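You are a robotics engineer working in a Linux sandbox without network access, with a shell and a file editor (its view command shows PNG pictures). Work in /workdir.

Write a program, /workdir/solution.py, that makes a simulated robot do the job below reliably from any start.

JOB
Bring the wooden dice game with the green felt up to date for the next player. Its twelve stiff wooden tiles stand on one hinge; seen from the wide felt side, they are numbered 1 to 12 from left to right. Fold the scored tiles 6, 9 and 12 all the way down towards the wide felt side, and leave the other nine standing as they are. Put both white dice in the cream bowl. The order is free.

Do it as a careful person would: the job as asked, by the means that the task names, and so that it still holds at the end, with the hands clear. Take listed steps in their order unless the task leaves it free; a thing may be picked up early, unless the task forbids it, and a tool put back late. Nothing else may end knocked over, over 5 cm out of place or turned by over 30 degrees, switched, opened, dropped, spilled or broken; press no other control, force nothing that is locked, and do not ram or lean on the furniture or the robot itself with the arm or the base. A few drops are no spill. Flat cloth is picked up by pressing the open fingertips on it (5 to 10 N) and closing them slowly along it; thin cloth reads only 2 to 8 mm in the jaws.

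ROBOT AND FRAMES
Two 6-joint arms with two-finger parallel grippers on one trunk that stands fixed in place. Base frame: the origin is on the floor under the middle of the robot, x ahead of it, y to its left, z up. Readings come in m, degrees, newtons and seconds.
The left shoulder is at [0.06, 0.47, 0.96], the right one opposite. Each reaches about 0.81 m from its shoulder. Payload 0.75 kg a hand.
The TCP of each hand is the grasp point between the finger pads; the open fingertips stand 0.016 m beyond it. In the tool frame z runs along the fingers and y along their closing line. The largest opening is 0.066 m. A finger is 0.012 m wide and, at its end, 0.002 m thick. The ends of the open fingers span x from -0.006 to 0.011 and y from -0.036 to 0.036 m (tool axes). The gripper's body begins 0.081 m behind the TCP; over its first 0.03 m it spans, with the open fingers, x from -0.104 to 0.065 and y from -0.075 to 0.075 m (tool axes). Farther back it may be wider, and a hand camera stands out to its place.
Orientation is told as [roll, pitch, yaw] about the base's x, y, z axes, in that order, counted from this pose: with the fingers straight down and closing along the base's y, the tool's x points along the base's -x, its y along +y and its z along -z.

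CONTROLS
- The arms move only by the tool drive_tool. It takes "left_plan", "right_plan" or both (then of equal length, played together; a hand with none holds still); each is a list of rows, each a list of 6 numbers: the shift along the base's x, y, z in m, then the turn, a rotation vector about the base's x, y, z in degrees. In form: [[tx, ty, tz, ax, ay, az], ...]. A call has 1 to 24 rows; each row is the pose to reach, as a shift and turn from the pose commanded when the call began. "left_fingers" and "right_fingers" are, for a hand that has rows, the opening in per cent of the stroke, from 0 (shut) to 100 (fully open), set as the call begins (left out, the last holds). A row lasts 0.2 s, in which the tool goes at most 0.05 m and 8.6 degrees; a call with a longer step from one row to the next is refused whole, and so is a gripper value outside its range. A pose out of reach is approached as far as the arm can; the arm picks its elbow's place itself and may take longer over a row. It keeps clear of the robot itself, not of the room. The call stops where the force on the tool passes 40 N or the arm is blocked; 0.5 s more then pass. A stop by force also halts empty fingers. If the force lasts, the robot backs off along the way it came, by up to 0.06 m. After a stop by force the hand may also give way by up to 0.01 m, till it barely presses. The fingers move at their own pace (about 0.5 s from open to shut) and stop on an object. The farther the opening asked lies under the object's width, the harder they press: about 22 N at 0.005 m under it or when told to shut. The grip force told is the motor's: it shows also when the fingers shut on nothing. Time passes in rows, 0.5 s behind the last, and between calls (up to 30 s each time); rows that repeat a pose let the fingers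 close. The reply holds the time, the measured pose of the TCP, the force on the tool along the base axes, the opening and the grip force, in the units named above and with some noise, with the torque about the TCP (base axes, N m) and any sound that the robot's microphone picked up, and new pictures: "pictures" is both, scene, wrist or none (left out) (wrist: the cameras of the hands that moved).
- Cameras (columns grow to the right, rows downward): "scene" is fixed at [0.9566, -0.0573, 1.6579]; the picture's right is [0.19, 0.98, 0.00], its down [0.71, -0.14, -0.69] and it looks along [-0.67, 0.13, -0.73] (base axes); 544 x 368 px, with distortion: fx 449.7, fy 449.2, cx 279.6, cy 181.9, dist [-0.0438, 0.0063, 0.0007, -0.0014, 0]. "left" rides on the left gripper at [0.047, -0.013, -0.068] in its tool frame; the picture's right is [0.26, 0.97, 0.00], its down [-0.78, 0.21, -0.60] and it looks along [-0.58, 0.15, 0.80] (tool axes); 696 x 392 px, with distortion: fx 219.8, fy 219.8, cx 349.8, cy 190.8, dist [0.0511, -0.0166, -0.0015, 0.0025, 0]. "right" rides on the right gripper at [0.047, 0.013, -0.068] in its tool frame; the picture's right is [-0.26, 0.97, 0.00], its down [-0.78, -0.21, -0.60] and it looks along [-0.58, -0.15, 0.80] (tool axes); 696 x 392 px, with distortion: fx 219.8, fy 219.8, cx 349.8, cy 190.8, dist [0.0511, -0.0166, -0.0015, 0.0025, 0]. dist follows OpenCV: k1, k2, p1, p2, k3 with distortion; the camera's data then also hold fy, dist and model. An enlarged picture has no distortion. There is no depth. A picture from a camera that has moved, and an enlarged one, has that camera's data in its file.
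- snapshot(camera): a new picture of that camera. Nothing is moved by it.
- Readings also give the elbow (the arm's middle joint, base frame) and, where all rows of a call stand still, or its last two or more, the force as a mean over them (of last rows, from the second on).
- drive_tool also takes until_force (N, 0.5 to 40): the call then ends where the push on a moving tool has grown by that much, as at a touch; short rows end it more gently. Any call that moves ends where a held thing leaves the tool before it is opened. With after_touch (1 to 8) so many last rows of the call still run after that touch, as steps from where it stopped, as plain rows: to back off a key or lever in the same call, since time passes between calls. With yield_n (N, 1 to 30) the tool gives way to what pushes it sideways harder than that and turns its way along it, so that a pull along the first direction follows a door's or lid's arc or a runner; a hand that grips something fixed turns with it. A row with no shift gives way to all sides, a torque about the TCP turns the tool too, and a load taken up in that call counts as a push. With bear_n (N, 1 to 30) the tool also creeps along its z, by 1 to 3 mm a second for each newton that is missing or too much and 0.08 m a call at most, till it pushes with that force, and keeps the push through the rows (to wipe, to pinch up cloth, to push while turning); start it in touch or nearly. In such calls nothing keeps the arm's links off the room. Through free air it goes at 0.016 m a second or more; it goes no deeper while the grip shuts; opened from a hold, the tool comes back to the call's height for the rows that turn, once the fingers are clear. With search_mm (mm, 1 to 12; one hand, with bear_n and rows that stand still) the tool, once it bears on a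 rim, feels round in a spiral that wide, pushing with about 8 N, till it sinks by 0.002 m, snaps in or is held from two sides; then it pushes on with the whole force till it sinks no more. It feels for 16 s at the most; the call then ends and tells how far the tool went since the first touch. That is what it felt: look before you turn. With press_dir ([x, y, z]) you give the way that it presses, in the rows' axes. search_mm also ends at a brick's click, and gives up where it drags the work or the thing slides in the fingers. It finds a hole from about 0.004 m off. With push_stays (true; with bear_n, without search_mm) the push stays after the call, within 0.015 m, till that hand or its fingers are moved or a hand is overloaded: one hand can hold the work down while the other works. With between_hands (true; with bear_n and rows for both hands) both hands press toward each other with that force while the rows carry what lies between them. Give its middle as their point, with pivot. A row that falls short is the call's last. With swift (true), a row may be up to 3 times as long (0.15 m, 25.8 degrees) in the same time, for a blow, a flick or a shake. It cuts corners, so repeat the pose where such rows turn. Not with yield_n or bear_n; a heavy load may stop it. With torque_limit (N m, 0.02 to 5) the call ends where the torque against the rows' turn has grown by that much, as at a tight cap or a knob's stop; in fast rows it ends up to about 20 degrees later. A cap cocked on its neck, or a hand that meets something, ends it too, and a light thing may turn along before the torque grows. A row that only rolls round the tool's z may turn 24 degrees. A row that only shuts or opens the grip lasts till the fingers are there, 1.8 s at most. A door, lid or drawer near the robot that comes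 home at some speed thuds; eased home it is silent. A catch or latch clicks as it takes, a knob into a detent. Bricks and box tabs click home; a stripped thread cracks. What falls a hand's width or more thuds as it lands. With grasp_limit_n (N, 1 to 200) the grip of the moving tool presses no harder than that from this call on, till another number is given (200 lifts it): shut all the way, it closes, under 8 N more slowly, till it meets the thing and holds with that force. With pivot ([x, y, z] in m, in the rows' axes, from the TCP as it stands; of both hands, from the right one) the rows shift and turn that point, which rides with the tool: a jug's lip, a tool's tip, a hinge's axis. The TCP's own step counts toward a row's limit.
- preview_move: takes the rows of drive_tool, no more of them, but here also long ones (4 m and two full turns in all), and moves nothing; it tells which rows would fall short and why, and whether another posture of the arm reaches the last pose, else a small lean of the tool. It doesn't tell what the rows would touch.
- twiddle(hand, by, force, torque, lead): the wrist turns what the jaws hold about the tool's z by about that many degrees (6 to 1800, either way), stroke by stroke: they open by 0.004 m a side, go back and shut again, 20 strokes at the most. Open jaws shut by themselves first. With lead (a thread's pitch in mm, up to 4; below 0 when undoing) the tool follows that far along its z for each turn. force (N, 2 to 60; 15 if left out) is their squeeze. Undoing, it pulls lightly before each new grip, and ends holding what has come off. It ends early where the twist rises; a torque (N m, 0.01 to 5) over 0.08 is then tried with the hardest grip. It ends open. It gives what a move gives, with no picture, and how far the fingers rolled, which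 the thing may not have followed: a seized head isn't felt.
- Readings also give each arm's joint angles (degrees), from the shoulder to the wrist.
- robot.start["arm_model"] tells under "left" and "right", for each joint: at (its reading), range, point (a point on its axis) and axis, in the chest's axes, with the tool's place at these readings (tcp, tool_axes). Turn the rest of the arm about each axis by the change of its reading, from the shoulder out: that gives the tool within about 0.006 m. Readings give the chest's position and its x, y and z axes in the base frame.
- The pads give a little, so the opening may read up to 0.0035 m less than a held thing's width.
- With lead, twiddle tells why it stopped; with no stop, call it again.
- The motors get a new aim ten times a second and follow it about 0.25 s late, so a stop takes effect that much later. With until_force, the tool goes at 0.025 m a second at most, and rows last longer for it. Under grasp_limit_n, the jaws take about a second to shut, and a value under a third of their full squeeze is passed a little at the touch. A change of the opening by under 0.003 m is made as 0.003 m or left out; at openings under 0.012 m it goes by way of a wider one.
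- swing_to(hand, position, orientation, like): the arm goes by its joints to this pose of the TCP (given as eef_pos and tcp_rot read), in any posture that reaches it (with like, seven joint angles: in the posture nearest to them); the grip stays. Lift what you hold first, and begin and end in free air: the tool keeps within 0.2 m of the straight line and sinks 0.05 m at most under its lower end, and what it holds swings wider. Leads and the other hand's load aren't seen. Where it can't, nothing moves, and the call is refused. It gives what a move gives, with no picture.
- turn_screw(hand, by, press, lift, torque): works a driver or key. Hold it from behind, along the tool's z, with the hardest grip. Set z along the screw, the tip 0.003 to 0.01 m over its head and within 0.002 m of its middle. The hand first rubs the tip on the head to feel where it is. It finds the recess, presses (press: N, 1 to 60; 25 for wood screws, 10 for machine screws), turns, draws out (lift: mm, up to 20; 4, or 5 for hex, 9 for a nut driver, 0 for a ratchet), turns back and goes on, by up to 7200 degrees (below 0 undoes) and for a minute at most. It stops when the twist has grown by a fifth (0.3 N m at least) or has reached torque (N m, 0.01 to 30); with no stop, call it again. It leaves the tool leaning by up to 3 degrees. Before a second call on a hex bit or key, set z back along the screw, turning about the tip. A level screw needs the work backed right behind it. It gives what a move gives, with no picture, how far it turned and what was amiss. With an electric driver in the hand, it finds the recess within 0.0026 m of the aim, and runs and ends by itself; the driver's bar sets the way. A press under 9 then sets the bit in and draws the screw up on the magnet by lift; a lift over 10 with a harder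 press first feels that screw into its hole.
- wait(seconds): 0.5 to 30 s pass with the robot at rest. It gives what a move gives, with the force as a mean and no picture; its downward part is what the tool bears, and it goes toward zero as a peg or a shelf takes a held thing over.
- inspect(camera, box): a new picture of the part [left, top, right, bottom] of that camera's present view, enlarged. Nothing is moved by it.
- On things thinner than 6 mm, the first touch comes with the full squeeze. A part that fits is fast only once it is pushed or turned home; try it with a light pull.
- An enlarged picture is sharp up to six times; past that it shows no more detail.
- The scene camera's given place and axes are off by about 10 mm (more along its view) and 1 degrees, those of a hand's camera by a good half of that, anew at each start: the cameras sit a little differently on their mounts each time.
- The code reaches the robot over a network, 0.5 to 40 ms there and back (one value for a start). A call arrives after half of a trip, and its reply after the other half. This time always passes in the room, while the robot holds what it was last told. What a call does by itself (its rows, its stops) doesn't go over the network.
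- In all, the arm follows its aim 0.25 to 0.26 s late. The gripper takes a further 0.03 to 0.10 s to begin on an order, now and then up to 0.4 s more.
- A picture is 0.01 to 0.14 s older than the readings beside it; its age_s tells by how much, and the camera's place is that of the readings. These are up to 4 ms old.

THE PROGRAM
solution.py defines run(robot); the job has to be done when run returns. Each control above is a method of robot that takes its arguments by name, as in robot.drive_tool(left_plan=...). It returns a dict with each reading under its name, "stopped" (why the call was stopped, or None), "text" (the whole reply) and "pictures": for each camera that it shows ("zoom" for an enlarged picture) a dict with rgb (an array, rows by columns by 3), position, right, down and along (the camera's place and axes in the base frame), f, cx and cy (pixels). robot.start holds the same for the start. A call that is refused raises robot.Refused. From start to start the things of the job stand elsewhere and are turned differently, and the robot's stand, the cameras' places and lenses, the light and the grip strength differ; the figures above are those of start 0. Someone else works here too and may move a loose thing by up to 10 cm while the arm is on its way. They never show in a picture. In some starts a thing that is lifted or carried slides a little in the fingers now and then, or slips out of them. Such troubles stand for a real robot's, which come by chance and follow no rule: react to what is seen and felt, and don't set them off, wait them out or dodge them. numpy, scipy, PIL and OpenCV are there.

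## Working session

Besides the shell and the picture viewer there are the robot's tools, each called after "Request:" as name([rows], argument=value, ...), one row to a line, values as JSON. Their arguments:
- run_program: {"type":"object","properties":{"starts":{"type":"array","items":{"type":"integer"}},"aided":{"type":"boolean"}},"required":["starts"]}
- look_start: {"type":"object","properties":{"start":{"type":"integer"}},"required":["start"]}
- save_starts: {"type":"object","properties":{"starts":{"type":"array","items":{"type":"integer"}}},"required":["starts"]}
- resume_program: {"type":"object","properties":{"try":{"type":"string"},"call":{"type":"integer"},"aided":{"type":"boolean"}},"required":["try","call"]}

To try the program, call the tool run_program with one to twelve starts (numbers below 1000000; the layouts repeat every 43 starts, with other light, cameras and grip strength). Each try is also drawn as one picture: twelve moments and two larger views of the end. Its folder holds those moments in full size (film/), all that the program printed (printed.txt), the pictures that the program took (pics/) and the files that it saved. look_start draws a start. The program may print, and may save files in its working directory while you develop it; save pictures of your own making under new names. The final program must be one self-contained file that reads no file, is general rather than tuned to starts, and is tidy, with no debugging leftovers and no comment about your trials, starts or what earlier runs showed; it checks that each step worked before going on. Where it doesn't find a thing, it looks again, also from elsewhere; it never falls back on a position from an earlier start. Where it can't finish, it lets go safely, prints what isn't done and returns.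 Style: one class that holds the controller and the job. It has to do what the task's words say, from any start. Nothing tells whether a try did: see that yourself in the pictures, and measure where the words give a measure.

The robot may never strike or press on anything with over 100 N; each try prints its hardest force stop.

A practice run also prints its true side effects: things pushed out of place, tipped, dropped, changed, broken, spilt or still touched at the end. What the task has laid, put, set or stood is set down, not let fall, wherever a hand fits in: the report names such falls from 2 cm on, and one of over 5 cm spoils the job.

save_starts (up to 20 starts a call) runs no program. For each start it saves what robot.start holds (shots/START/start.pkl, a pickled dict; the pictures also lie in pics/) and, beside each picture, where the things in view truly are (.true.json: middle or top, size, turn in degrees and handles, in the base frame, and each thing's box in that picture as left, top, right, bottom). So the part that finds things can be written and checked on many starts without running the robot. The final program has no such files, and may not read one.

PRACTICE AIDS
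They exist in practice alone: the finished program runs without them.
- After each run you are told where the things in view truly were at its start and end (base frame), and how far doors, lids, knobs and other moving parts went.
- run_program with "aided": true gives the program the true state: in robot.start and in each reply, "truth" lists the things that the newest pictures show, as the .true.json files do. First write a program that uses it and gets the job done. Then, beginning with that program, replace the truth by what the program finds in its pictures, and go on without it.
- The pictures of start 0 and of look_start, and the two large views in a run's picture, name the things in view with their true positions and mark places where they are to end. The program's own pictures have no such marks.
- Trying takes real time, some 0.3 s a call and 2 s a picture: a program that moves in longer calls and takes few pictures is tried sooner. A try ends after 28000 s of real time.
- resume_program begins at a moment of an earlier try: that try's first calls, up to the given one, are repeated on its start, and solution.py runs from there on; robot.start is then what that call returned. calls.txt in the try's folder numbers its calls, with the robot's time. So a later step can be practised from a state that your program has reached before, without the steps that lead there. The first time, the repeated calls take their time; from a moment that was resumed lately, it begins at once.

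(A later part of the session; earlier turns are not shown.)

Request:
run_program(starts=[30,31,32,33,34,35,36,37,38,39])

```text
start 30: the program ran to its end; ended at 175 s after 164 calls; force stops 0; side effects: none; picture: runs/025_start30/film.png
truly, at the start (base frame, m): number twelve tile middle [0.416, -0.14, 0.967], turned to -0.0 degrees (shut 0.0, open 120.0); number nine tile middle [0.416, -0.218, 0.967], turned to -0.0 degrees (shut 0.0, open 120.0); number six tile middle [0.416, -0.296, 0.967], turned to -0.0 degrees (shut 0.0, open 120.0); dice middle [0.383, -0.049, 0.928], turned -56.0 degrees; bowl middle [0.469, 0.064, 0.951], turned -107.0 degrees; dice middle [0.35, 0.173, 0.928], turned -111.0 degrees; number ten tile middle [0.416, -0.192, 0.967], turned to -0.0 degrees (shut 0.0, open 120.0); number eight tile middle [0.416, -0.244, 0.967], turned to -0.0 degrees (shut 0.0, open 120.0); number eleven tile middle [0.416, -0.166, 0.967], turned to -0.0 degrees (shut 0.0, open 120.0); number seven tile middle [0.416, -0.27, 0.967], turned to -0.0 degrees (shut 0.0, open 120.0); number five tile middle [0.416, -0.322, 0.967], turned to -0.0 degrees (shut 0.0, open 120.0); number four tile middle [0.416, -0.348, 0.967], turned to -0.0 degrees (shut 0.0, open 120.0); number three tile middle [0.416, -0.374, 0.967], turned to -0.0 degrees (shut 0.0, open 120.0); number two tile middle [0.416, -0.4, 0.967], turned to -0.0 degrees (shut 0.0, open 120.0); number one tile middle [0.416, -0.426, 0.967], turned to -0.0 degrees (shut 0.0, open 120.0); dice game middle [0.493, -0.283, 0.937], turned 90.0 degrees
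truly, at the end (base frame, m): number twelve tile middle [0.443, -0.14, 0.944], turned to 120.0 degrees (shut 0.0, open 120.0); number nine tile middle [0.443, -0.218, 0.944], turned to 120.0 degrees (shut 0.0, open 120.0); number six tile middle [0.443, -0.296, 0.944], turned to 120.0 degrees (shut 0.0, open 120.0); dice middle [0.483, 0.047, 0.935], turned -33.0 degrees; bowl middle [0.469, 0.064, 0.951], turned -107.0 degrees; dice middle [0.466, 0.069, 0.935], turned -142.0 degrees; number one tile middle [0.416, -0.426, 0.967], turned to -0.0 degrees (shut 0.0, open 120.0); number two tile middle [0.416, -0.4, 0.967], turned to -0.0 degrees (shut 0.0, open 120.0); number three tile middle [0.416, -0.374, 0.967], turned to -0.0 degrees (shut 0.0, open 120.0); number four tile middle [0.416, -0.348, 0.967], turned to -0.0 degrees (shut 0.0, open 120.0); number five tile middle [0.416, -0.322, 0.967], turned to -0.0 degrees (shut 0.0, open 120.0); number seven tile middle [0.416, -0.27, 0.967], turned to -0.0 degrees (shut 0.0, open 120.0); number eight tile middle [0.416, -0.244, 0.967], turned to -0.0 degrees (shut 0.0, open 120.0); dice game middle [0.493, -0.283, 0.937], turned 90.0 degrees; number ten tile middle [0.416, -0.192, 0.967], turned to -0.0 degrees (shut 0.0, open 120.0); number eleven tile middle [0.416, -0.166, 0.967], turned to -0.0 degrees (shut 0.0, open 120.0)
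truly, parts that move: number twelve tile turns from 0 (shut) to 120 (open) degrees: -0 at the start, -0 to 120 on the way, 120 at the end; number nine tile turns from 0 (shut) to 120 (open) degrees: -0 at the start, -0 to 120 on the way, 120 at the end; number six tile turns from 0 (shut) to 120 (open) degrees: -0 at the start, -0 to 120 on the way, 120 at the end; number ten tile turns from 0 (shut) to 120 (open) degrees: -0 at the start, -0 to -0 on the way, -0 at the end; number eight tile turns from 0 (shut) to 120 (open) degrees: -0 at the start, -0 to -0 on the way, -0 at the end; number eleven tile turns from 0 (shut) to 120 (open) degrees: -0 at the start, -0 to -0 on the way, -0 at the end; number seven tile turns from 0 (shut) to 120 (open) degrees: -0 at the start, -0 to -0 on the way, -0 at the end; number five tile turns from 0 (shut) to 120 (open) degrees: -0 at the start, -0 to -0 on the way, -0 at the end
Done.

start 31: the program ran to its end; ended at 184 s after 171 calls; force stops 0; side effects: none; picture: runs/025_start31/film.png
truly, at the start (base frame, m): number twelve tile middle [0.423, -0.246, 0.967], turned to -0.0 degrees (shut 0.0, open 120.0); number nine tile middle [0.423, -0.324, 0.967], turned to -0.0 degrees (shut 0.0, open 120.0); number six tile middle [0.423, -0.402, 0.967], turned to -0.0 degrees (shut 0.0, open 120.0); dice middle [0.353, -0.045, 0.928], turned -13.0 degrees; bowl middle [0.504, -0.032, 0.951], turned -67.0 degrees; dice middle [0.311, -0.02, 0.928], turned -122.0 degrees; number ten tile middle [0.423, -0.298, 0.967], turned to -0.0 degrees (shut 0.0, open 120.0); number eleven tile middle [0.423, -0.272, 0.967], turned to -0.0 degrees (shut 0.0, open 120.0); number eight tile middle [0.423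, -0.35, 0.967], turned to -0.0 degrees (shut 0.0, open 120.0); number seven tile middle [0.423, -0.376, 0.967], turned to -0.0 degrees (shut 0.0, open 120.0); number five tile middle [0.423, -0.428, 0.967], turned to -0.0 degrees (shut 0.0, open 120.0); number four tile middle [0.423, -0.454, 0.967], turned to -0.0 degrees (shut 0.0, open 120.0); dice game middle [0.5, -0.389, 0.937], turned 90.0 degrees; number one tile middle [0.423, -0.532, 0.967], turned to -0.0 degrees (shut 0.0, open 120.0)
truly, at the end (base frame, m): number twelve tile middle [0.45, -0.246, 0.944], turned to 120.0 degrees (shut 0.0, open 120.0); number nine tile middle [0.45, -0.324, 0.944], turned to 120.0 degrees (shut 0.0, open 120.0); number six tile middle [0.45, -0.402, 0.944], turned to 120.0 degrees (shut 0.0, open 120.0); dice middle [0.519, -0.016, 0.935], turned -49.0 degrees; bowl middle [0.504, -0.032, 0.951], turned -67.0 degrees; dice middle [0.498, -0.038, 0.935], turned -134.0 degrees; number three tile middle [0.423, -0.48, 0.967], turned to -0.0 degrees (shut 0.0, open 120.0); number four tile middle [0.423, -0.454, 0.967], turned to -0.0 degrees (shut 0.0, open 120.0); number two tile middle [0.423, -0.506, 0.967], turned to -0.0 degrees (shut 0.0, open 120.0); number five tile middle [0.423, -0.428, 0.967], turned to -0.0 degrees (shut 0.0, open 120.0); number one tile middle [0.423, -0.532, 0.967], turned to -0.0 degrees (shut 0.0, open 120.0); number seven tile middle [0.423, -0.376, 0.967], turned to -0.0 degrees (shut 0.0, open 120.0); number eight tile middle [0.423, -0.35, 0.967], turned to -0.0 degrees (shut 0.0, open 120.0); number ten tile middle [0.423, -0.298, 0.967], turned to -0.0 degrees (shut 0.0, open 120.0); number eleven tile middle [0.423, -0.272, 0.967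], turned to -0.0 degrees (shut 0.0, open 120.0); dice game middle [0.5, -0.389, 0.937], turned 90.0 degrees
truly, parts that move: number twelve tile turns from 0 (shut) to 120 (open) degrees: -0 at the start, -0 to 120 on the way, 120 at the end; number nine tile turns from 0 (shut) to 120 (open) degrees: -0 at the start, -0 to 120 on the way, 120 at the end; number six tile turns from 0 (shut) to 120 (open) degrees: -0 at the start, -0 to 120 on the way, 120 at the end; number ten tile turns from 0 (shut) to 120 (open) degrees: -0 at the start, -0 to -0 on the way, -0 at the end; number eleven tile turns from 0 (shut) to 120 (open) degrees: -0 at the start, -0 to -0 on the way, -0 at the end; number eight tile turns from 0 (shut) to 120 (open) degrees: -0 at the start, -0 to -0 on the way, -0 at the end; number seven tile turns from 0 (shut) to 120 (open) degrees: -0 at the start, -0 to -0 on the way, -0 at the end; number five tile turns from 0 (shut) to 120 (open) degrees: -0 at the start, -0 to -0 on the way, -0 at the end
Trouble: the die is not where it was seen
Done.

start 32: the program ran to its end; ended at 177 s after 165 calls; force stops 0; side effects: none; picture: runs/025_start32/film.png
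truly, at the start (base frame, m): number twelve tile middle [0.473, -0.128, 0.967], turned to -0.0 degrees (shut 0.0, open 120.0); number nine tile middle [0.473, -0.206, 0.967], turned to -0.0 degrees (shut 0.0, open 120.0); number six tile middle [0.473, -0.284, 0.967], turned to -0.0 degrees (shut 0.0, open 120.0); dice middle [0.443, 0.059, 0.928], turned -28.0 degrees; bowl middle [0.597, 0.143, 0.951], turned -91.0 degrees; dice middle [0.371, 0.14, 0.928], turned 46.0 degrees; number eight tile middle [0.473, -0.232, 0.967], turned to -0.0 degrees (shut 0.0, open 120.0); number ten tile middle [0.473, -0.18, 0.967], turned to -0.0 degrees (shut 0.0, open 120.0); number seven tile middle [0.473, -0.258, 0.967], turned to -0.0 degrees (shut 0.0, open 120.0); number eleven tile middle [0.473, -0.154, 0.967], turned to -0.0 degrees (shut 0.0, open 120.0); number five tile middle [0.473, -0.31, 0.967], turned to -0.0 degrees (shut 0.0, open 120.0); number four tile middle [0.473, -0.336, 0.967], turned to -0.0 degrees (shut 0.0, open 120.0); number three tile middle [0.473, -0.362, 0.967], turned to -0.0 degrees (shut 0.0, open 120.0); number two tile middle [0.473, -0.388, 0.967], turned to -0.0 degrees (shut 0.0, open 120.0); number one tile middle [0.473, -0.414, 0.967], turned to -0.0 degrees (shut 0.0, open 120.0); dice game middle [0.55, -0.271, 0.937], turned 90.0 degrees
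truly, at the end (base frame, m): number twelve tile middle [0.5, -0.128, 0.944], turned to 120.0 degrees (shut 0.0, open 120.0); number nine tile middle [0.5, -0.206, 0.944], turned to 120.0 degrees (shut 0.0, open 120.0); number six tile middle [0.5, -0.284, 0.944], turned to 120.0 degrees (shut 0.0, open 120.0); dice middle [0.58, 0.15, 0.935], turned -27.0 degrees; bowl middle [0.597, 0.143, 0.951], turned -91.0 degrees; dice middle [0.606, 0.139, 0.935], turned 59.0 degrees; number one tile middle [0.473, -0.414, 0.967], turned to -0.0 degrees (shut 0.0, open 120.0); number two tile middle [0.473, -0.388, 0.967], turned to -0.0 degrees (shut 0.0, open 120.0); number three tile middle [0.473, -0.362, 0.967], turned to -0.0 degrees (shut 0.0, open 120.0); number four tile middle [0.473, -0.336, 0.967], turned to -0.0 degrees (shut 0.0, open 120.0); number five tile middle [0.473, -0.31, 0.967], turned to -0.0 degrees (shut 0.0, open 120.0); number seven tile middle [0.473, -0.258, 0.967], turned to -0.0 degrees (shut 0.0, open 120.0); number eight tile middle [0.473, -0.232, 0.967], turned to -0.0 degrees (shut 0.0, open 120.0); number ten tile middle [0.473, -0.18, 0.967], turned to -0.0 degrees (shut 0.0, open 120.0); dice game middle [0.55, -0.271, 0.937], turned 90.0 degrees; number eleven tile middle [0.473, -0.154, 0.967], turned to -0.0 degrees (shut 0.0, open 120.0)
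truly, parts that move: number twelve tile turns from 0 (shut) to 120 (open) degrees: -0 at the start, -0 to 120 on the way, 120 at the end; number nine tile turns from 0 (shut) to 120 (open) degrees: -0 at the start, -0 to 120 on the way, 120 at the end; number six tile turns from 0 (shut) to 120 (open) degrees: -0 at the start, -0 to 120 on the way, 120 at the end; number eight tile turns from 0 (shut) to 120 (open) degrees: -0 at the start, -0 to -0 on the way, -0 at the end; number ten tile turns from 0 (shut) to 120 (open) degrees: -0 at the start, -0 to -0 on the way, -0 at the end; number seven tile turns from 0 (shut) to 120 (open) degrees: -0 at the start, -0 to -0 on the way, -0 at the end; number eleven tile turns from 0 (shut) to 120 (open) degrees: -0 at the start, -0 to -0 on the way, -0 at the end; number five tile turns from 0 (shut) to 120 (open) degrees: -0 at the start, -0 to -0 on the way, -0 at the end
Done.

start 33: the program ran to its end; ended at 205 s after 191 calls; force stops 0; side effects: none; picture: runs/025_start33/film.png
truly, at the start (base frame, m): number twelve tile middle [0.345, -0.14, 0.967], turned to -0.0 degrees (shut 0.0, open 120.0); number nine tile middle [0.345, -0.218, 0.967], turned to -0.0 degrees (shut 0.0, open 120.0); number six tile middle [0.345, -0.296, 0.967], turned to -0.0 degrees (shut 0.0, open 120.0); dice middle [0.41, -0.039, 0.928], turned 47.0 degrees; bowl middle [0.484, 0.093, 0.951], turned 123.0 degrees; dice middle [0.319, 0.069, 0.928], turned 42.0 degrees; number five tile middle [0.345, -0.322, 0.967], turned to -0.0 degrees (shut 0.0, open 120.0); number seven tile middle [0.345, -0.27, 0.967], turned to -0.0 degrees (shut 0.0, open 120.0); number four tile middle [0.345, -0.348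, 0.967], turned to -0.0 degrees (shut 0.0, open 120.0); number eight tile middle [0.345, -0.244, 0.967], turned to -0.0 degrees (shut 0.0, open 120.0); number three tile middle [0.345, -0.374, 0.967], turned to -0.0 degrees (shut 0.0, open 120.0); number two tile middle [0.345, -0.4, 0.967], turned to -0.0 degrees (shut 0.0, open 120.0); number ten tile middle [0.345, -0.192, 0.967], turned to -0.0 degrees (shut 0.0, open 120.0); number one tile middle [0.345, -0.426, 0.967], turned to -0.0 degrees (shut 0.0, open 120.0); number eleven tile middle [0.345, -0.166, 0.967], turned to -0.0 degrees (shut 0.0, open 120.0); dice game middle [0.422, -0.283, 0.937], turned 90.0 degrees
truly, at the end (base frame, m): number twelve tile middle [0.372, -0.14, 0.944], turned to 120.0 degrees (shut 0.0, open 120.0); number nine tile middle [0.372, -0.218, 0.944], turned to 120.0 degrees (shut 0.0, open 120.0); number six tile middle [0.372, -0.296, 0.944], turned to 120.0 degrees (shut 0.0, open 120.0); dice middle [0.475, 0.103, 0.935], turned 59.0 degrees; bowl middle [0.484, 0.093, 0.951], turned 123.0 degrees; dice middle [0.504, 0.078, 0.935], turned 51.0 degrees; number one tile middle [0.345, -0.426, 0.967], turned to -0.0 degrees (shut 0.0, open 120.0); number two tile middle [0.345, -0.4, 0.967], turned to -0.0 degrees (shut 0.0, open 120.0); number three tile middle [0.345, -0.374, 0.967], turned to -0.0 degrees (shut 0.0, open 120.0); number four tile middle [0.345, -0.348, 0.967], turned to -0.0 degrees (shut 0.0, open 120.0); number five tile middle [0.345, -0.322, 0.967], turned to -0.0 degrees (shut 0.0, open 120.0); number seven tile middle [0.345, -0.27, 0.967], turned to -0.0 degrees (shut 0.0, open 120.0); number eight tile middle [0.345, -0.244, 0.967], turned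 to -0.0 degrees (shut 0.0, open 120.0); dice game middle [0.422, -0.283, 0.937], turned 90.0 degrees; number ten tile middle [0.345, -0.192, 0.967], turned to -0.0 degrees (shut 0.0, open 120.0); number eleven tile middle [0.345, -0.166, 0.967], turned to -0.0 degrees (shut 0.0, open 120.0)
truly, parts that move: number twelve tile turns from 0 (shut) to 120 (open) degrees: -0 at the start, -0 to 120 on the way, 120 at the end; number nine tile turns from 0 (shut) to 120 (open) degrees: -0 at the start, -0 to 120 on the way, 120 at the end; number six tile turns from 0 (shut) to 120 (open) degrees: -0 at the start, -0 to 120 on the way, 120 at the end; number five tile turns from 0 (shut) to 120 (open) degrees: -0 at the start, -0 to -0 on the way, -0 at the end; number seven tile turns from 0 (shut) to 120 (open) degrees: -0 at the start, -0 to -0 on the way, -0 at the end; number four tile turns from 0 (shut) to 120 (open) degrees: -0 at the start, -0 to -0 on the way, -0 at the end; number eight tile turns from 0 (shut) to 120 (open) degrees: -0 at the start, -0 to -0 on the way, -0 at the end; number three tile turns from 0 (shut) to 120 (open) degrees: -0 at the start, -0 to -0 on the way, -0 at the end
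Trouble: the die is not where it was seen
Done.

start 34: the program ran to its end; ended at 202 s after 171 calls; force stops 0; side effects: none; picture: runs/025_start34/film.png
truly, at the start (base frame, m): number twelve tile middle [0.473, -0.048, 0.967], turned to -0.0 degrees (shut 0.0, open 120.0); number nine tile middle [0.473, -0.126, 0.967], turned to -0.0 degrees (shut 0.0, open 120.0); number six tile middle [0.473, -0.204, 0.967], turned to -0.0 degrees (shut 0.0, open 120.0); dice middle [0.354, -0.089, 0.928], turned -115.0 degrees; bowl middle [0.598, 0.165, 0.951], turned -128.0 degrees; dice middle [0.415, 0.115, 0.928], turned -120.0 degrees; number seven tile middle [0.473, -0.178, 0.967], turned to -0.0 degrees (shut 0.0, open 120.0); number five tile middle [0.473, -0.23, 0.967], turned to -0.0 degrees (shut 0.0, open 120.0); number eight tile middle [0.473, -0.152, 0.967], turned to -0.0 degrees (shut 0.0, open 120.0); number four tile middle [0.473, -0.256, 0.967], turned to -0.0 degrees (shut 0.0, open 120.0); number three tile middle [0.473, -0.282, 0.967], turned to -0.0 degrees (shut 0.0, open 120.0); number ten tile middle [0.473, -0.1, 0.967], turned to -0.0 degrees (shut 0.0, open 120.0); number two tile middle [0.473, -0.308, 0.967], turned to -0.0 degrees (shut 0.0, open 120.0); number eleven tile middle [0.473, -0.074, 0.967], turned to -0.0 degrees (shut 0.0, open 120.0); number one tile middle [0.473, -0.334, 0.967], turned to -0.0 degrees (shut 0.0, open 120.0); dice game middle [0.55, -0.191, 0.937], turned 90.0 degrees
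truly, at the end (base frame, m): number twelve tile middle [0.5, -0.048, 0.944], turned to 120.0 degrees (shut 0.0, open 120.0); number nine tile middle [0.5, -0.126, 0.944], turned to 120.0 degrees (shut 0.0, open 120.0); number six tile middle [0.5, -0.204, 0.944], turned to 120.0 degrees (shut 0.0, open 120.0); dice middle [0.61, 0.163, 0.935], turned -100.0 degrees; bowl middle [0.598, 0.165, 0.951], turned -128.0 degrees; dice middle [0.587, 0.165, 0.935], turned -137.0 degrees; number one tile middle [0.473, -0.334, 0.967], turned to -0.0 degrees (shut 0.0, open 120.0); number two tile middle [0.473, -0.308, 0.967], turned to -0.0 degrees (shut 0.0, open 120.0); number three tile middle [0.473, -0.282, 0.967], turned to -0.0 degrees (shut 0.0, open 120.0); number four tile middle [0.473, -0.256, 0.967], turned to -0.0 degrees (shut 0.0, open 120.0); number five tile middle [0.473, -0.23, 0.967], turned to -0.0 degrees (shut 0.0, open 120.0); number seven tile middle [0.473, -0.178, 0.967], turned to -0.0 degrees (shut 0.0, open 120.0); number eight tile middle [0.473, -0.152, 0.967], turned to -0.0 degrees (shut 0.0, open 120.0); dice game middle [0.55, -0.191, 0.937], turned 90.0 degrees
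truly, parts that move: number twelve tile turns from 0 (shut) to 120 (open) degrees: -0 at the start, -0 to 120 on the way, 120 at the end; number nine tile turns from 0 (shut) to 120 (open) degrees: -0 at the start, -0 to 120 on the way, 120 at the end; number six tile turns from 0 (shut) to 120 (open) degrees: -0 at the start, -0 to 120 on the way, 120 at the end; number seven tile turns from 0 (shut) to 120 (open) degrees: -0 at the start, -0 to -0 on the way, -0 at the end; number five tile turns from 0 (shut) to 120 (open) degrees: -0 at the start, -0 to -0 on the way, -0 at the end; number eight tile turns from 0 (shut) to 120 (open) degrees: -0 at the start, -0 to -0 on the way, -0 at the end; number four tile turns from 0 (shut) to 120 (open) degrees: -0 at the start, -0 to -0 on the way, -0 at the end; number three tile turns from 0 (shut) to 120 (open) degrees: -0 at the start, -0 to -0 on the way, -0 at the end
Done.

start 35: the program ran to its end; ended at 187 s after 174 calls; force stops 0; side effects: none; picture: runs/025_start35/film.png
truly, at the start (base frame, m): number twelve tile middle [0.523, -0.099, 0.967], turned to -0.0 degrees (shut 0.0, open 120.0); number nine tile middle [0.523, -0.177, 0.967], turned to -0.0 degrees (shut 0.0, open 120.0); number six tile middle [0.523, -0.255, 0.967], turned to -0.0 degrees (shut 0.0, open 120.0); dice middle [0.422, 0.012, 0.928], turned 25.0 degrees; bowl middle [0.647, 0.189, 0.951], turned 59.0 degrees; dice middle [0.436, 0.147, 0.928], turned 144.0 degrees; number eight tile middle [0.523, -0.203, 0.967], turned to -0.0 degrees (shut 0.0, open 120.0); number seven tile middle [0.523, -0.229, 0.967], turned to -0.0 degrees (shut 0.0, open 120.0); number ten tile middle [0.523, -0.151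, 0.967], turned to -0.0 degrees (shut 0.0, open 120.0); number five tile middle [0.523, -0.281, 0.967], turned to -0.0 degrees (shut 0.0, open 120.0); number eleven tile middle [0.523, -0.125, 0.967], turned to -0.0 degrees (shut 0.0, open 120.0); number four tile middle [0.523, -0.307, 0.967], turned to -0.0 degrees (shut 0.0, open 120.0); number three tile middle [0.523, -0.333, 0.967], turned to -0.0 degrees (shut 0.0, open 120.0); number two tile middle [0.523, -0.359, 0.967], turned to -0.0 degrees (shut 0.0, open 120.0); number one tile middle [0.523, -0.385, 0.967], turned to -0.0 degrees (shut 0.0, open 120.0); dice game middle [0.6, -0.242, 0.937], turned 90.0 degrees
truly, at the end (base frame, m): number twelve tile middle [0.55, -0.099, 0.944], turned to 120.0 degrees (shut 0.0, open 120.0); number nine tile middle [0.55, -0.177, 0.944], turned to 120.0 degrees (shut 0.0, open 120.0); number six tile middle [0.55, -0.255, 0.944], turned to 120.0 degrees (shut 0.0, open 120.0); dice middle [0.652, 0.179, 0.935], turned 56.0 degrees; bowl middle [0.647, 0.189, 0.951], turned 59.0 degrees; dice middle [0.638, 0.198, 0.935], turned 163.0 degrees; number two tile middle [0.523, -0.359, 0.967], turned to -0.0 degrees (shut 0.0, open 120.0); number three tile middle [0.523, -0.333, 0.967], turned to -0.0 degrees (shut 0.0, open 120.0); number four tile middle [0.523, -0.307, 0.967], turned to -0.0 degrees (shut 0.0, open 120.0); number five tile middle [0.523, -0.281, 0.967], turned to -0.0 degrees (shut 0.0, open 120.0); number seven tile middle [0.523, -0.229, 0.967], turned to -0.0 degrees (shut 0.0, open 120.0); number eight tile middle [0.523, -0.203, 0.967], turned to -0.0 degrees (shut 0.0, open 120.0); number ten tile middle [0.523, -0.151, 0.967], turned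 to -0.0 degrees (shut 0.0, open 120.0); dice game middle [0.6, -0.242, 0.937], turned 90.0 degrees
truly, parts that move: number twelve tile turns from 0 (shut) to 120 (open) degrees: -0 at the start, -0 to 120 on the way, 120 at the end; number nine tile turns from 0 (shut) to 120 (open) degrees: -0 at the start, -0 to 120 on the way, 120 at the end; number six tile turns from 0 (shut) to 120 (open) degrees: -0 at the start, -0 to 120 on the way, 120 at the end; number eight tile turns from 0 (shut) to 120 (open) degrees: -0 at the start, -0 to -0 on the way, -0 at the end; number seven tile turns from 0 (shut) to 120 (open) degrees: -0 at the start, -0 to -0 on the way, -0 at the end; number ten tile turns from 0 (shut) to 120 (open) degrees: -0 at the start, -0 to -0 on the way, -0 at the end; number five tile turns from 0 (shut) to 120 (open) degrees: -0 at the start, -0 to -0 on the way, -0 at the end; number eleven tile turns from 0 (shut) to 120 (open) degrees: -0 at the start, -0 to -0 on the way, -0 at the end
Done.

start 36: the program ran to its end; ended at 195 s after 171 calls; force stops 0; side effects: none; picture: runs/025_start36/film.png
truly, at the start (base frame, m): number twelve tile middle [0.423, -0.255, 0.967], turned to -0.0 degrees (shut 0.0, open 120.0); number nine tile middle [0.423, -0.333, 0.967], turned to -0.0 degrees (shut 0.0, open 120.0); number six tile middle [0.423, -0.411, 0.967], turned to -0.0 degrees (shut 0.0, open 120.0); dice middle [0.302, -0.218, 0.928], turned 84.0 degrees; bowl middle [0.557, -0.007, 0.951], turned 86.0 degrees; dice middle [0.295, 0.019, 0.928], turned 40.0 degrees; number three tile middle [0.423, -0.489, 0.967], turned to -0.0 degrees (shut 0.0, open 120.0); number four tile middle [0.423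, -0.463, 0.967], turned to -0.0 degrees (shut 0.0, open 120.0); number two tile middle [0.423, -0.515, 0.967], turned to -0.0 degrees (shut 0.0, open 120.0); number five tile middle [0.423, -0.437, 0.967], turned to -0.0 degrees (shut 0.0, open 120.0); number one tile middle [0.423, -0.541, 0.967], turned to -0.0 degrees (shut 0.0, open 120.0); number seven tile middle [0.423, -0.385, 0.967], turned to -0.0 degrees (shut 0.0, open 120.0); number eight tile middle [0.423, -0.359, 0.967], turned to -0.0 degrees (shut 0.0, open 120.0); number ten tile middle [0.423, -0.307, 0.967], turned to -0.0 degrees (shut 0.0, open 120.0); number eleven tile middle [0.423, -0.281, 0.967], turned to -0.0 degrees (shut 0.0, open 120.0); dice game middle [0.5, -0.398, 0.937], turned 90.0 degrees
truly, at the end (base frame, m): number twelve tile middle [0.45, -0.255, 0.944], turned to 120.0 degrees (shut 0.0, open 120.0); number nine tile middle [0.45, -0.333, 0.944], turned to 120.0 degrees (shut 0.0, open 120.0); number six tile middle [0.45, -0.411, 0.944], turned to 120.0 degrees (shut 0.0, open 120.0); dice middle [0.57, 0.006, 0.935], turned 58.0 degrees; bowl middle [0.557, -0.007, 0.951], turned 86.0 degrees; dice middle [0.553, -0.008, 0.935], turned 44.0 degrees; number four tile middle [0.423, -0.463, 0.967], turned to -0.0 degrees (shut 0.0, open 120.0); number three tile middle [0.423, -0.489, 0.967], turned to -0.0 degrees (shut 0.0, open 120.0); number five tile middle [0.423, -0.437, 0.967], turned to -0.0 degrees (shut 0.0, open 120.0); number two tile middle [0.423, -0.515, 0.967], turned to -0.0 degrees (shut 0.0, open 120.0); number one tile middle [0.423, -0.541, 0.967], turned to -0.0 degrees (shut 0.0, open 120.0); number seven tile middle [0.423, -0.385, 0.967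], turned to -0.0 degrees (shut 0.0, open 120.0); number eight tile middle [0.423, -0.359, 0.967], turned to -0.0 degrees (shut 0.0, open 120.0); number ten tile middle [0.423, -0.307, 0.967], turned to -0.0 degrees (shut 0.0, open 120.0); number eleven tile middle [0.423, -0.281, 0.967], turned to -0.0 degrees (shut 0.0, open 120.0); dice game middle [0.5, -0.398, 0.937], turned 90.0 degrees
truly, parts that move: number twelve tile turns from 0 (shut) to 120 (open) degrees: -0 at the start, -0 to 120 on the way, 120 at the end; number nine tile turns from 0 (shut) to 120 (open) degrees: -0 at the start, -0 to 120 on the way, 120 at the end; number six tile turns from 0 (shut) to 120 (open) degrees: -0 at the start, -0 to 120 on the way, 120 at the end; number three tile turns from 0 (shut) to 120 (open) degrees: -0 at the start, -0 to -0 on the way, -0 at the end; number four tile turns from 0 (shut) to 120 (open) degrees: -0 at the start, -0 to -0 on the way, -0 at the end; number two tile turns from 0 (shut) to 120 (open) degrees: -0 at the start, -0 to -0 on the way, -0 at the end; number five tile turns from 0 (shut) to 120 (open) degrees: -0 at the start, -0 to -0 on the way, -0 at the end; number one tile turns from 0 (shut) to 120 (open) degrees: -0 at the start, -0 to -0 on the way, -0 at the end
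Done.

start 37: the program ran to its end; ended at 186 s after 176 calls; force stops 0; side effects: none; picture: runs/025_start37/film.png
truly, at the start (base frame, m): number twelve tile middle [0.36, -0.14, 0.967], turned to -0.0 degrees (shut 0.0, open 120.0); number nine tile middle [0.36, -0.218, 0.967], turned to -0.0 degrees (shut 0.0, open 120.0); number six tile middle [0.36, -0.296, 0.967], turned to -0.0 degrees (shut 0.0, open 120.0); dice middle [0.304, -0.087, 0.928], turned -164.0 degrees; bowl middle [0.409, 0.011, 0.951], turned 9.0 degrees; dice middle [0.294, 0.142, 0.928], turned -157.0 degrees; number one tile middle [0.36, -0.426, 0.967], turned to -0.0 degrees (shut 0.0, open 120.0); number two tile middle [0.36, -0.4, 0.967], turned to -0.0 degrees (shut 0.0, open 120.0); number three tile middle [0.36, -0.374, 0.967], turned to -0.0 degrees (shut 0.0, open 120.0); number four tile middle [0.36, -0.348, 0.967], turned to -0.0 degrees (shut 0.0, open 120.0); number five tile middle [0.36, -0.322, 0.967], turned to -0.0 degrees (shut 0.0, open 120.0); number seven tile middle [0.36, -0.27, 0.967], turned to -0.0 degrees (shut 0.0, open 120.0); number eight tile middle [0.36, -0.244, 0.967], turned to -0.0 degrees (shut 0.0, open 120.0); dice game middle [0.437, -0.283, 0.937], turned 90.0 degrees; number ten tile middle [0.36, -0.192, 0.967], turned to -0.0 degrees (shut 0.0, open 120.0); number eleven tile middle [0.36, -0.166, 0.967], turned to -0.0 degrees (shut 0.0, open 120.0)
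truly, at the end (base frame, m): number twelve tile middle [0.387, -0.14, 0.944], turned to 120.0 degrees (shut 0.0, open 120.0); number nine tile middle [0.387, -0.218, 0.944], turned to 120.0 degrees (shut 0.0, open 120.0); number six tile middle [0.387, -0.296, 0.944], turned to 120.0 degrees (shut 0.0, open 120.0); dice middle [0.406, 0.008, 0.935], turned 142.0 degrees; bowl middle [0.409, 0.011, 0.951], turned 9.0 degrees; dice middle [0.397, 0.03, 0.935], turned -138.0 degrees; number one tile middle [0.36, -0.426, 0.967], turned to -0.0 degrees (shut 0.0, open 120.0); number two tile middle [0.36, -0.4, 0.967], turned to -0.0 degrees (shut 0.0, open 120.0); number three tile middle [0.36, -0.374, 0.967], turned to -0.0 degrees (shut 0.0, open 120.0); number four tile middle [0.36, -0.348, 0.967], turned to -0.0 degrees (shut 0.0, open 120.0); number five tile middle [0.36, -0.322, 0.967], turned to -0.0 degrees (shut 0.0, open 120.0); number seven tile middle [0.36, -0.27, 0.967], turned to -0.0 degrees (shut 0.0, open 120.0); number eight tile middle [0.36, -0.244, 0.967], turned to -0.0 degrees (shut 0.0, open 120.0); dice game middle [0.437, -0.283, 0.937], turned 90.0 degrees; number ten tile middle [0.36, -0.192, 0.967], turned to -0.0 degrees (shut 0.0, open 120.0); number eleven tile middle [0.36, -0.166, 0.967], turned to -0.0 degrees (shut 0.0, open 120.0)
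truly, parts that move: number twelve tile turns from 0 (shut) to 120 (open) degrees: -0 at the start, -0 to 120 on the way, 120 at the end; number nine tile turns from 0 (shut) to 120 (open) degrees: -0 at the start, -0 to 120 on the way, 120 at the end; number six tile turns from 0 (shut) to 120 (open) degrees: -0 at the start, -0 to 120 on the way, 120 at the end; number one tile turns from 0 (shut) to 120 (open) degrees: -0 at the start, -0 to -0 on the way, -0 at the end; number two tile turns from 0 (shut) to 120 (open) degrees: -0 at the start, -0 to -0 on the way, -0 at the end; number three tile turns from 0 (shut) to 120 (open) degrees: -0 at the start, -0 to -0 on the way, -0 at the end; number four tile turns from 0 (shut) to 120 (open) degrees: -0 at the start, -0 to -0 on the way, -0 at the end; number five tile turns from 0 (shut) to 120 (open) degrees: -0 at the start, -0 to -0 on the way, -0 at the end
Done.

start 38: the program ran to its end; ended at 246 s after 225 calls; force stops 0; side effects: none; picture: runs/025_start38/film.png
truly, at the start (base frame, m): number twelve tile middle [0.423, -0.052, 0.967], turned to -0.0 degrees (shut 0.0, open 120.0); number nine tile middle [0.423, -0.13, 0.967], turned to -0.0 degrees (shut 0.0, open 120.0); number six tile middle [0.423, -0.208, 0.967], turned to -0.0 degrees (shut 0.0, open 120.0); dice middle [0.399, 0.116, 0.928], turned -12.0 degrees; bowl middle [0.543, 0.132, 0.951], turned 34.0 degrees; dice middle [0.338, 0.041, 0.928], turned -106.0 degrees; number eight tile middle [0.423, -0.156, 0.967], turned to -0.0 degrees (shut 0.0, open 120.0); number ten tile middle [0.423, -0.104, 0.967], turned to -0.0 degrees (shut 0.0, open 120.0); number seven tile middle [0.423, -0.182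, 0.967], turned to -0.0 degrees (shut 0.0, open 120.0); number eleven tile middle [0.423, -0.078, 0.967], turned to -0.0 degrees (shut 0.0, open 120.0); number five tile middle [0.423, -0.234, 0.967], turned to -0.0 degrees (shut 0.0, open 120.0); number four tile middle [0.423, -0.26, 0.967], turned to -0.0 degrees (shut 0.0, open 120.0); number three tile middle [0.423, -0.286, 0.967], turned to -0.0 degrees (shut 0.0, open 120.0); number two tile middle [0.423, -0.312, 0.967], turned to -0.0 degrees (shut 0.0, open 120.0); number one tile middle [0.423, -0.338, 0.967], turned to -0.0 degrees (shut 0.0, open 120.0); dice game middle [0.5, -0.195, 0.937], turned 90.0 degrees
truly, at the end (base frame, m): number twelve tile middle [0.45, -0.052, 0.944], turned to 120.0 degrees (shut 0.0, open 120.0); number nine tile middle [0.45, -0.13, 0.944], turned to 120.0 degrees (shut 0.0, open 120.0); number six tile middle [0.45, -0.208, 0.944], turned to 120.0 degrees (shut 0.0, open 120.0); dice middle [0.538, 0.133, 0.935], turned -37.0 degrees; bowl middle [0.543, 0.132, 0.951], turned 34.0 degrees; dice middle [0.555, 0.126, 0.935], turned -108.0 degrees; number one tile middle [0.423, -0.338, 0.967], turned to -0.0 degrees (shut 0.0, open 120.0); number two tile middle [0.423, -0.312, 0.967], turned to -0.0 degrees (shut 0.0, open 120.0); number three tile middle [0.423, -0.286, 0.967], turned to -0.0 degrees (shut 0.0, open 120.0); number four tile middle [0.423, -0.26, 0.967], turned to -0.0 degrees (shut 0.0, open 120.0); number five tile middle [0.423, -0.234, 0.967], turned to -0.0 degrees (shut 0.0, open 120.0); number seven tile middle [0.423, -0.182, 0.967], turned to -0.0 degrees (shut 0.0, open 120.0); number eight tile middle [0.423, -0.156, 0.967], turned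 to -0.0 degrees (shut 0.0, open 120.0); dice game middle [0.5, -0.195, 0.937], turned 90.0 degrees; mug middle [0.661, -0.536, 0.968], turned -120.0 degrees; jerky pouch middle [0.415, -0.855, 1.02], turned -180.0 degrees
truly, parts that move: number twelve tile turns from 0 (shut) to 120 (open) degrees: -0 at the start, -0 to 120 on the way, 120 at the end; number nine tile turns from 0 (shut) to 120 (open) degrees: -0 at the start, -0 to 120 on the way, 120 at the end; number six tile turns from 0 (shut) to 120 (open) degrees: -0 at the start, -0 to 120 on the way, 120 at the end; number eight tile turns from 0 (shut) to 120 (open) degrees: -0 at the start, -0 to -0 on the way, -0 at the end; number ten tile turns from 0 (shut) to 120 (open) degrees: -0 at the start, -0 to -0 on the way, -0 at the end; number seven tile turns from 0 (shut) to 120 (open) degrees: -0 at the start, -0 to -0 on the way, -0 at the end; number eleven tile turns from 0 (shut) to 120 (open) degrees: -0 at the start, -0 to -0 on the way, -0 at the end; number five tile turns from 0 (shut) to 120 (open) degrees: -0 at the start, -0 to -0 on the way, -0 at the end
Trouble: the die is not where it was seen
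Trouble: the die is not where it was seen
Done.

start 39: the program ran to its end; ended at 191 s after 178 calls; force stops 0; side effects: none; picture: runs/025_start39/film.png
truly, at the start (base frame, m): number twelve tile middle [0.423, -0.27, 0.967], turned to -0.0 degrees (shut 0.0, open 120.0); number nine tile middle [0.423, -0.348, 0.967], turned to -0.0 degrees (shut 0.0, open 120.0); number six tile middle [0.423, -0.426, 0.967], turned to -0.0 degrees (shut 0.0, open 120.0); dice middle [0.359, -0.318, 0.928], turned -19.0 degrees; bowl middle [0.344, -0.117, 0.951], turned -87.0 degrees; dice middle [0.302, -0.019, 0.928], turned 27.0 degrees; number seven tile middle [0.423, -0.4, 0.967], turned to -0.0 degrees (shut 0.0, open 120.0); number eight tile middle [0.423, -0.374, 0.967], turned to -0.0 degrees (shut 0.0, open 120.0); number five tile middle [0.423, -0.452, 0.967], turned to -0.0 degrees (shut 0.0, open 120.0); number ten tile middle [0.423, -0.322, 0.967], turned to -0.0 degrees (shut 0.0, open 120.0); number four tile middle [0.423, -0.478, 0.967], turned to -0.0 degrees (shut 0.0, open 120.0); number eleven tile middle [0.423, -0.296, 0.967], turned to -0.0 degrees (shut 0.0, open 120.0); number three tile middle [0.423, -0.504, 0.967], turned to -0.0 degrees (shut 0.0, open 120.0); number two tile middle [0.423, -0.53, 0.967], turned to -0.0 degrees (shut 0.0, open 120.0); number one tile middle [0.423, -0.556, 0.967], turned to -0.0 degrees (shut 0.0, open 120.0); dice game middle [0.5, -0.413, 0.937], turned 90.0 degrees
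truly, at the end (base frame, m): number twelve tile middle [0.45, -0.27, 0.944], turned to 120.0 degrees (shut 0.0, open 120.0); number nine tile middle [0.45, -0.348, 0.944], turned to 120.0 degrees (shut 0.0, open 120.0); number six tile middle [0.45, -0.426, 0.944], turned to 120.0 degrees (shut 0.0, open 120.0); dice middle [0.356, -0.102, 0.935], turned 37.0 degrees; bowl middle [0.344, -0.117, 0.951], turned -87.0 degrees; dice middle [0.342, -0.129, 0.935], turned 31.0 degrees; number four tile middle [0.423, -0.478, 0.967], turned to -0.0 degrees (shut 0.0, open 120.0); number five tile middle [0.423, -0.452, 0.967], turned to -0.0 degrees (shut 0.0, open 120.0); number three tile middle [0.423, -0.504, 0.967], turned to -0.0 degrees (shut 0.0, open 120.0); number two tile middle [0.423, -0.53, 0.967], turned to -0.0 degrees (shut 0.0, open 120.0); number seven tile middle [0.423, -0.4, 0.967], turned to -0.0 degrees (shut 0.0, open 120.0); number one tile middle [0.423, -0.556, 0.967], turned to -0.0 degrees (shut 0.0, open 120.0); number eight tile middle [0.423, -0.374, 0.967], turned to -0.0 degrees (shut 0.0, open 120.0); number ten tile middle [0.423, -0.322, 0.967], turned to -0.0 degrees (shut 0.0, open 120.0); number eleven tile middle [0.423, -0.296, 0.967], turned to -0.0 degrees (shut 0.0, open 120.0); dice game middle [0.5, -0.413, 0.937], turned 90.0 degrees
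truly, parts that move: number twelve tile turns from 0 (shut) to 120 (open) degrees: -0 at the start, -0 to 120 on the way, 120 at the end; number nine tile turns from 0 (shut) to 120 (open) degrees: -0 at the start, -0 to 120 on the way, 120 at the end; number six tile turns from 0 (shut) to 120 (open) degrees: -0 at the start, -0 to 120 on the way, 120 at the end; number seven tile turns from 0 (shut) to 120 (open) degrees: -0 at the start, -0 to -0 on the way, -0 at the end; number eight tile turns from 0 (shut) to 120 (open) degrees: -0 at the start, -0 to -0 on the way, -0 at the end; number five tile turns from 0 (shut) to 120 (open) degrees: -0 at the start, -0 to -0 on the way, -0 at the end; number ten tile turns from 0 (shut) to 120 (open) degrees: -0 at the start, -0 to -0 on the way, -0 at the end; number four tile turns from 0 (shut) to 120 (open) degrees: -0 at the start, -0 to -0 on the way, -0 at the end
Trouble: the die is not where it was seen
Done.
```

View /workdir/runs/025_start38/film.png

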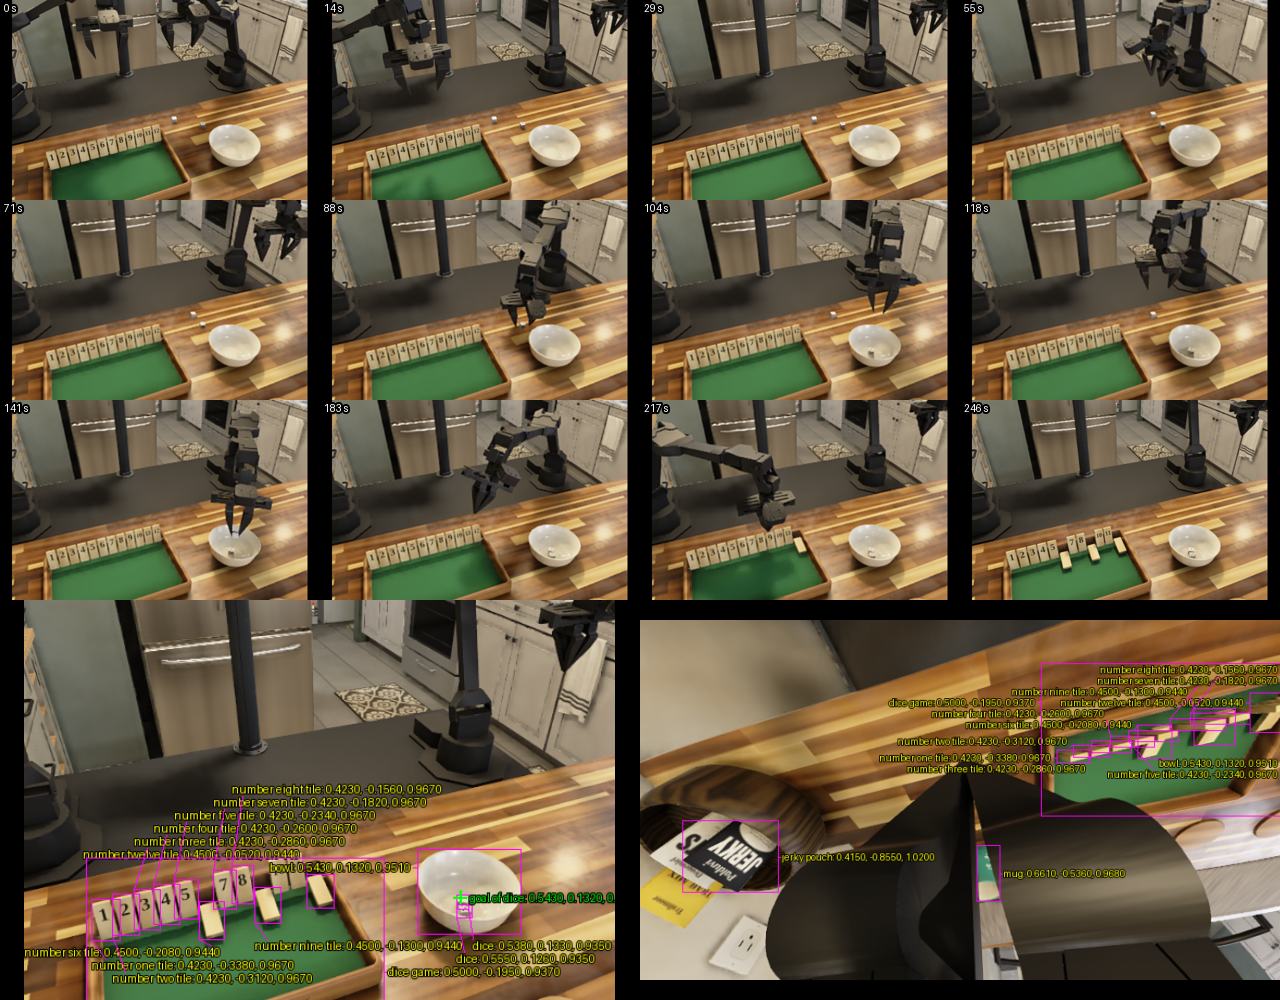

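View /workdir/runs/025_start34/film.png

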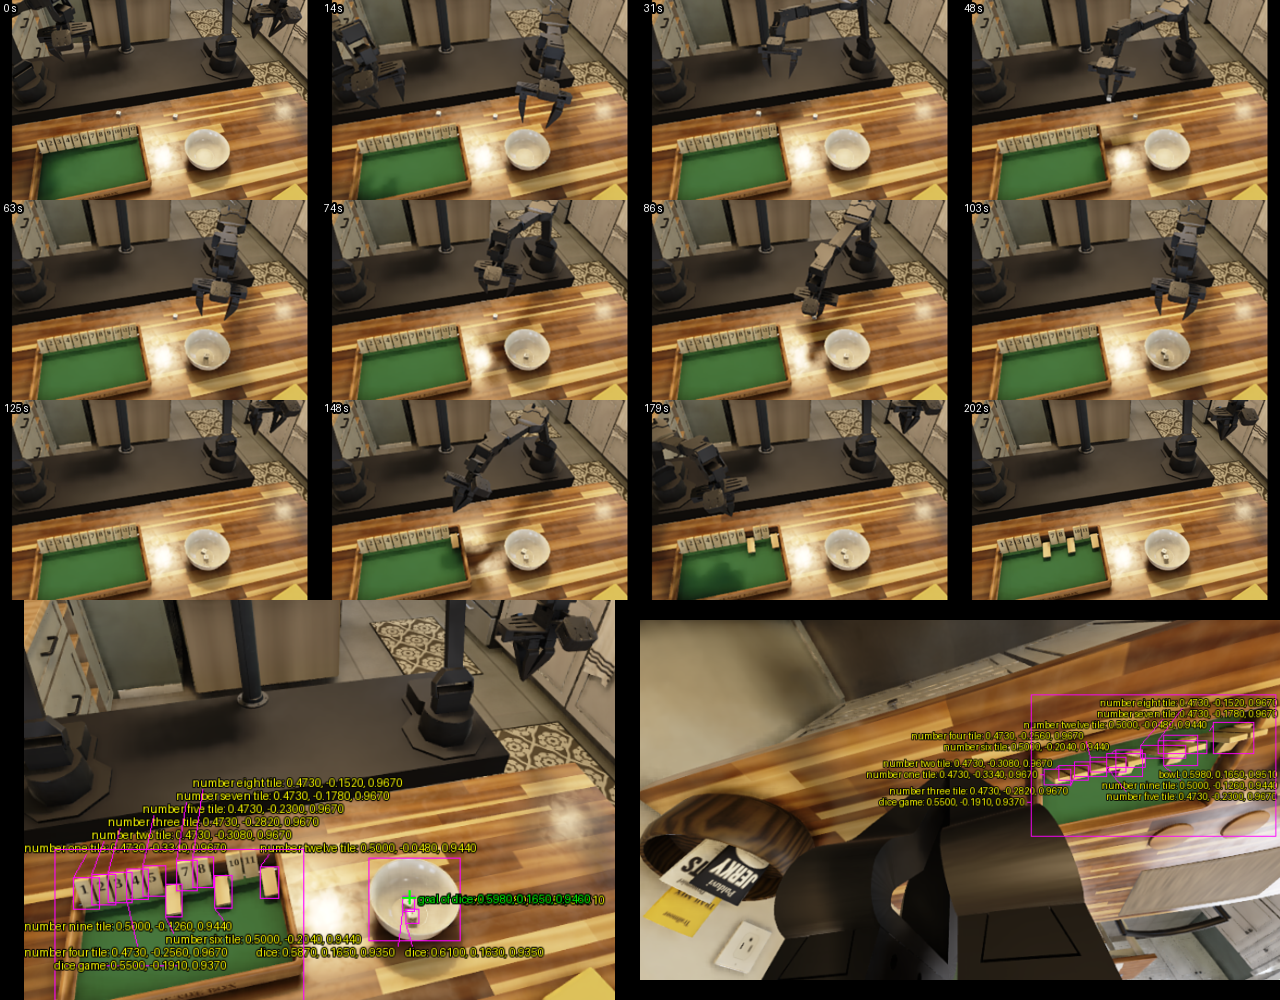

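```bash
cd /workdir; ls runs/025_start38 runs/025_start38/film; ls runs/025_start38/pics | grep png | tr '\n' ' '
```

```text
runs/025_start38:
calls.txt
film
film.png
pics
printed.txt
solution.py

runs/025_start38/film:
00_0s.png
01_14s.png
02_29s.png
03_55s.png
04_71s.png
05_88s.png
06_104s.png
07_118s.png
08_141s.png
09_183s.png
10_217s.png
11_246s.png
000_left.png 000_right.png 000_scene.png 002_left.png 004_right.png 005_scene.png 014_right.png 015_scene.png 021_left.png 025_scene.png 026_zoom.png 031_left.png 032_zoom.png 033_zoom.png 034_zoom.png 035_zoom.png 042_left.png 043_zoom.png 049_left.png 050_zoom.png 051_zoom.png 052_zoom.png 053_zoom.png 057_scene.png 058_zoom.png 059_zoom.png 064_left.png 065_zoom.png 066_zoom.png 067_zoom.png 068_zoom.png 069_zoom.png 070_zoom.png 075_left.png 076_zoom.png 081_left.png 082_zoom.png 083_zoom.png 090_left.png 091_zoom.png 095_left.png 096_zoom.png 105_left.png 106_zoom.png 109_left.png 120_left.png 121_zoom.png 125_scene.png 126_zoom.png 131_left.png 132_zoom.png 138_left.png 139_zoom.png 143_left.png 144_zoom.png 155_left.png 156_zoom.png 161_left.png 171_left.png 172_zoom.png 179_right.png 182_right.png 185_right.png 191_left.png 196_left.png 213_right.png 216_right.png 220_right.png 233_right.png 236_right.png 240_right.png 253_right.png 
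```

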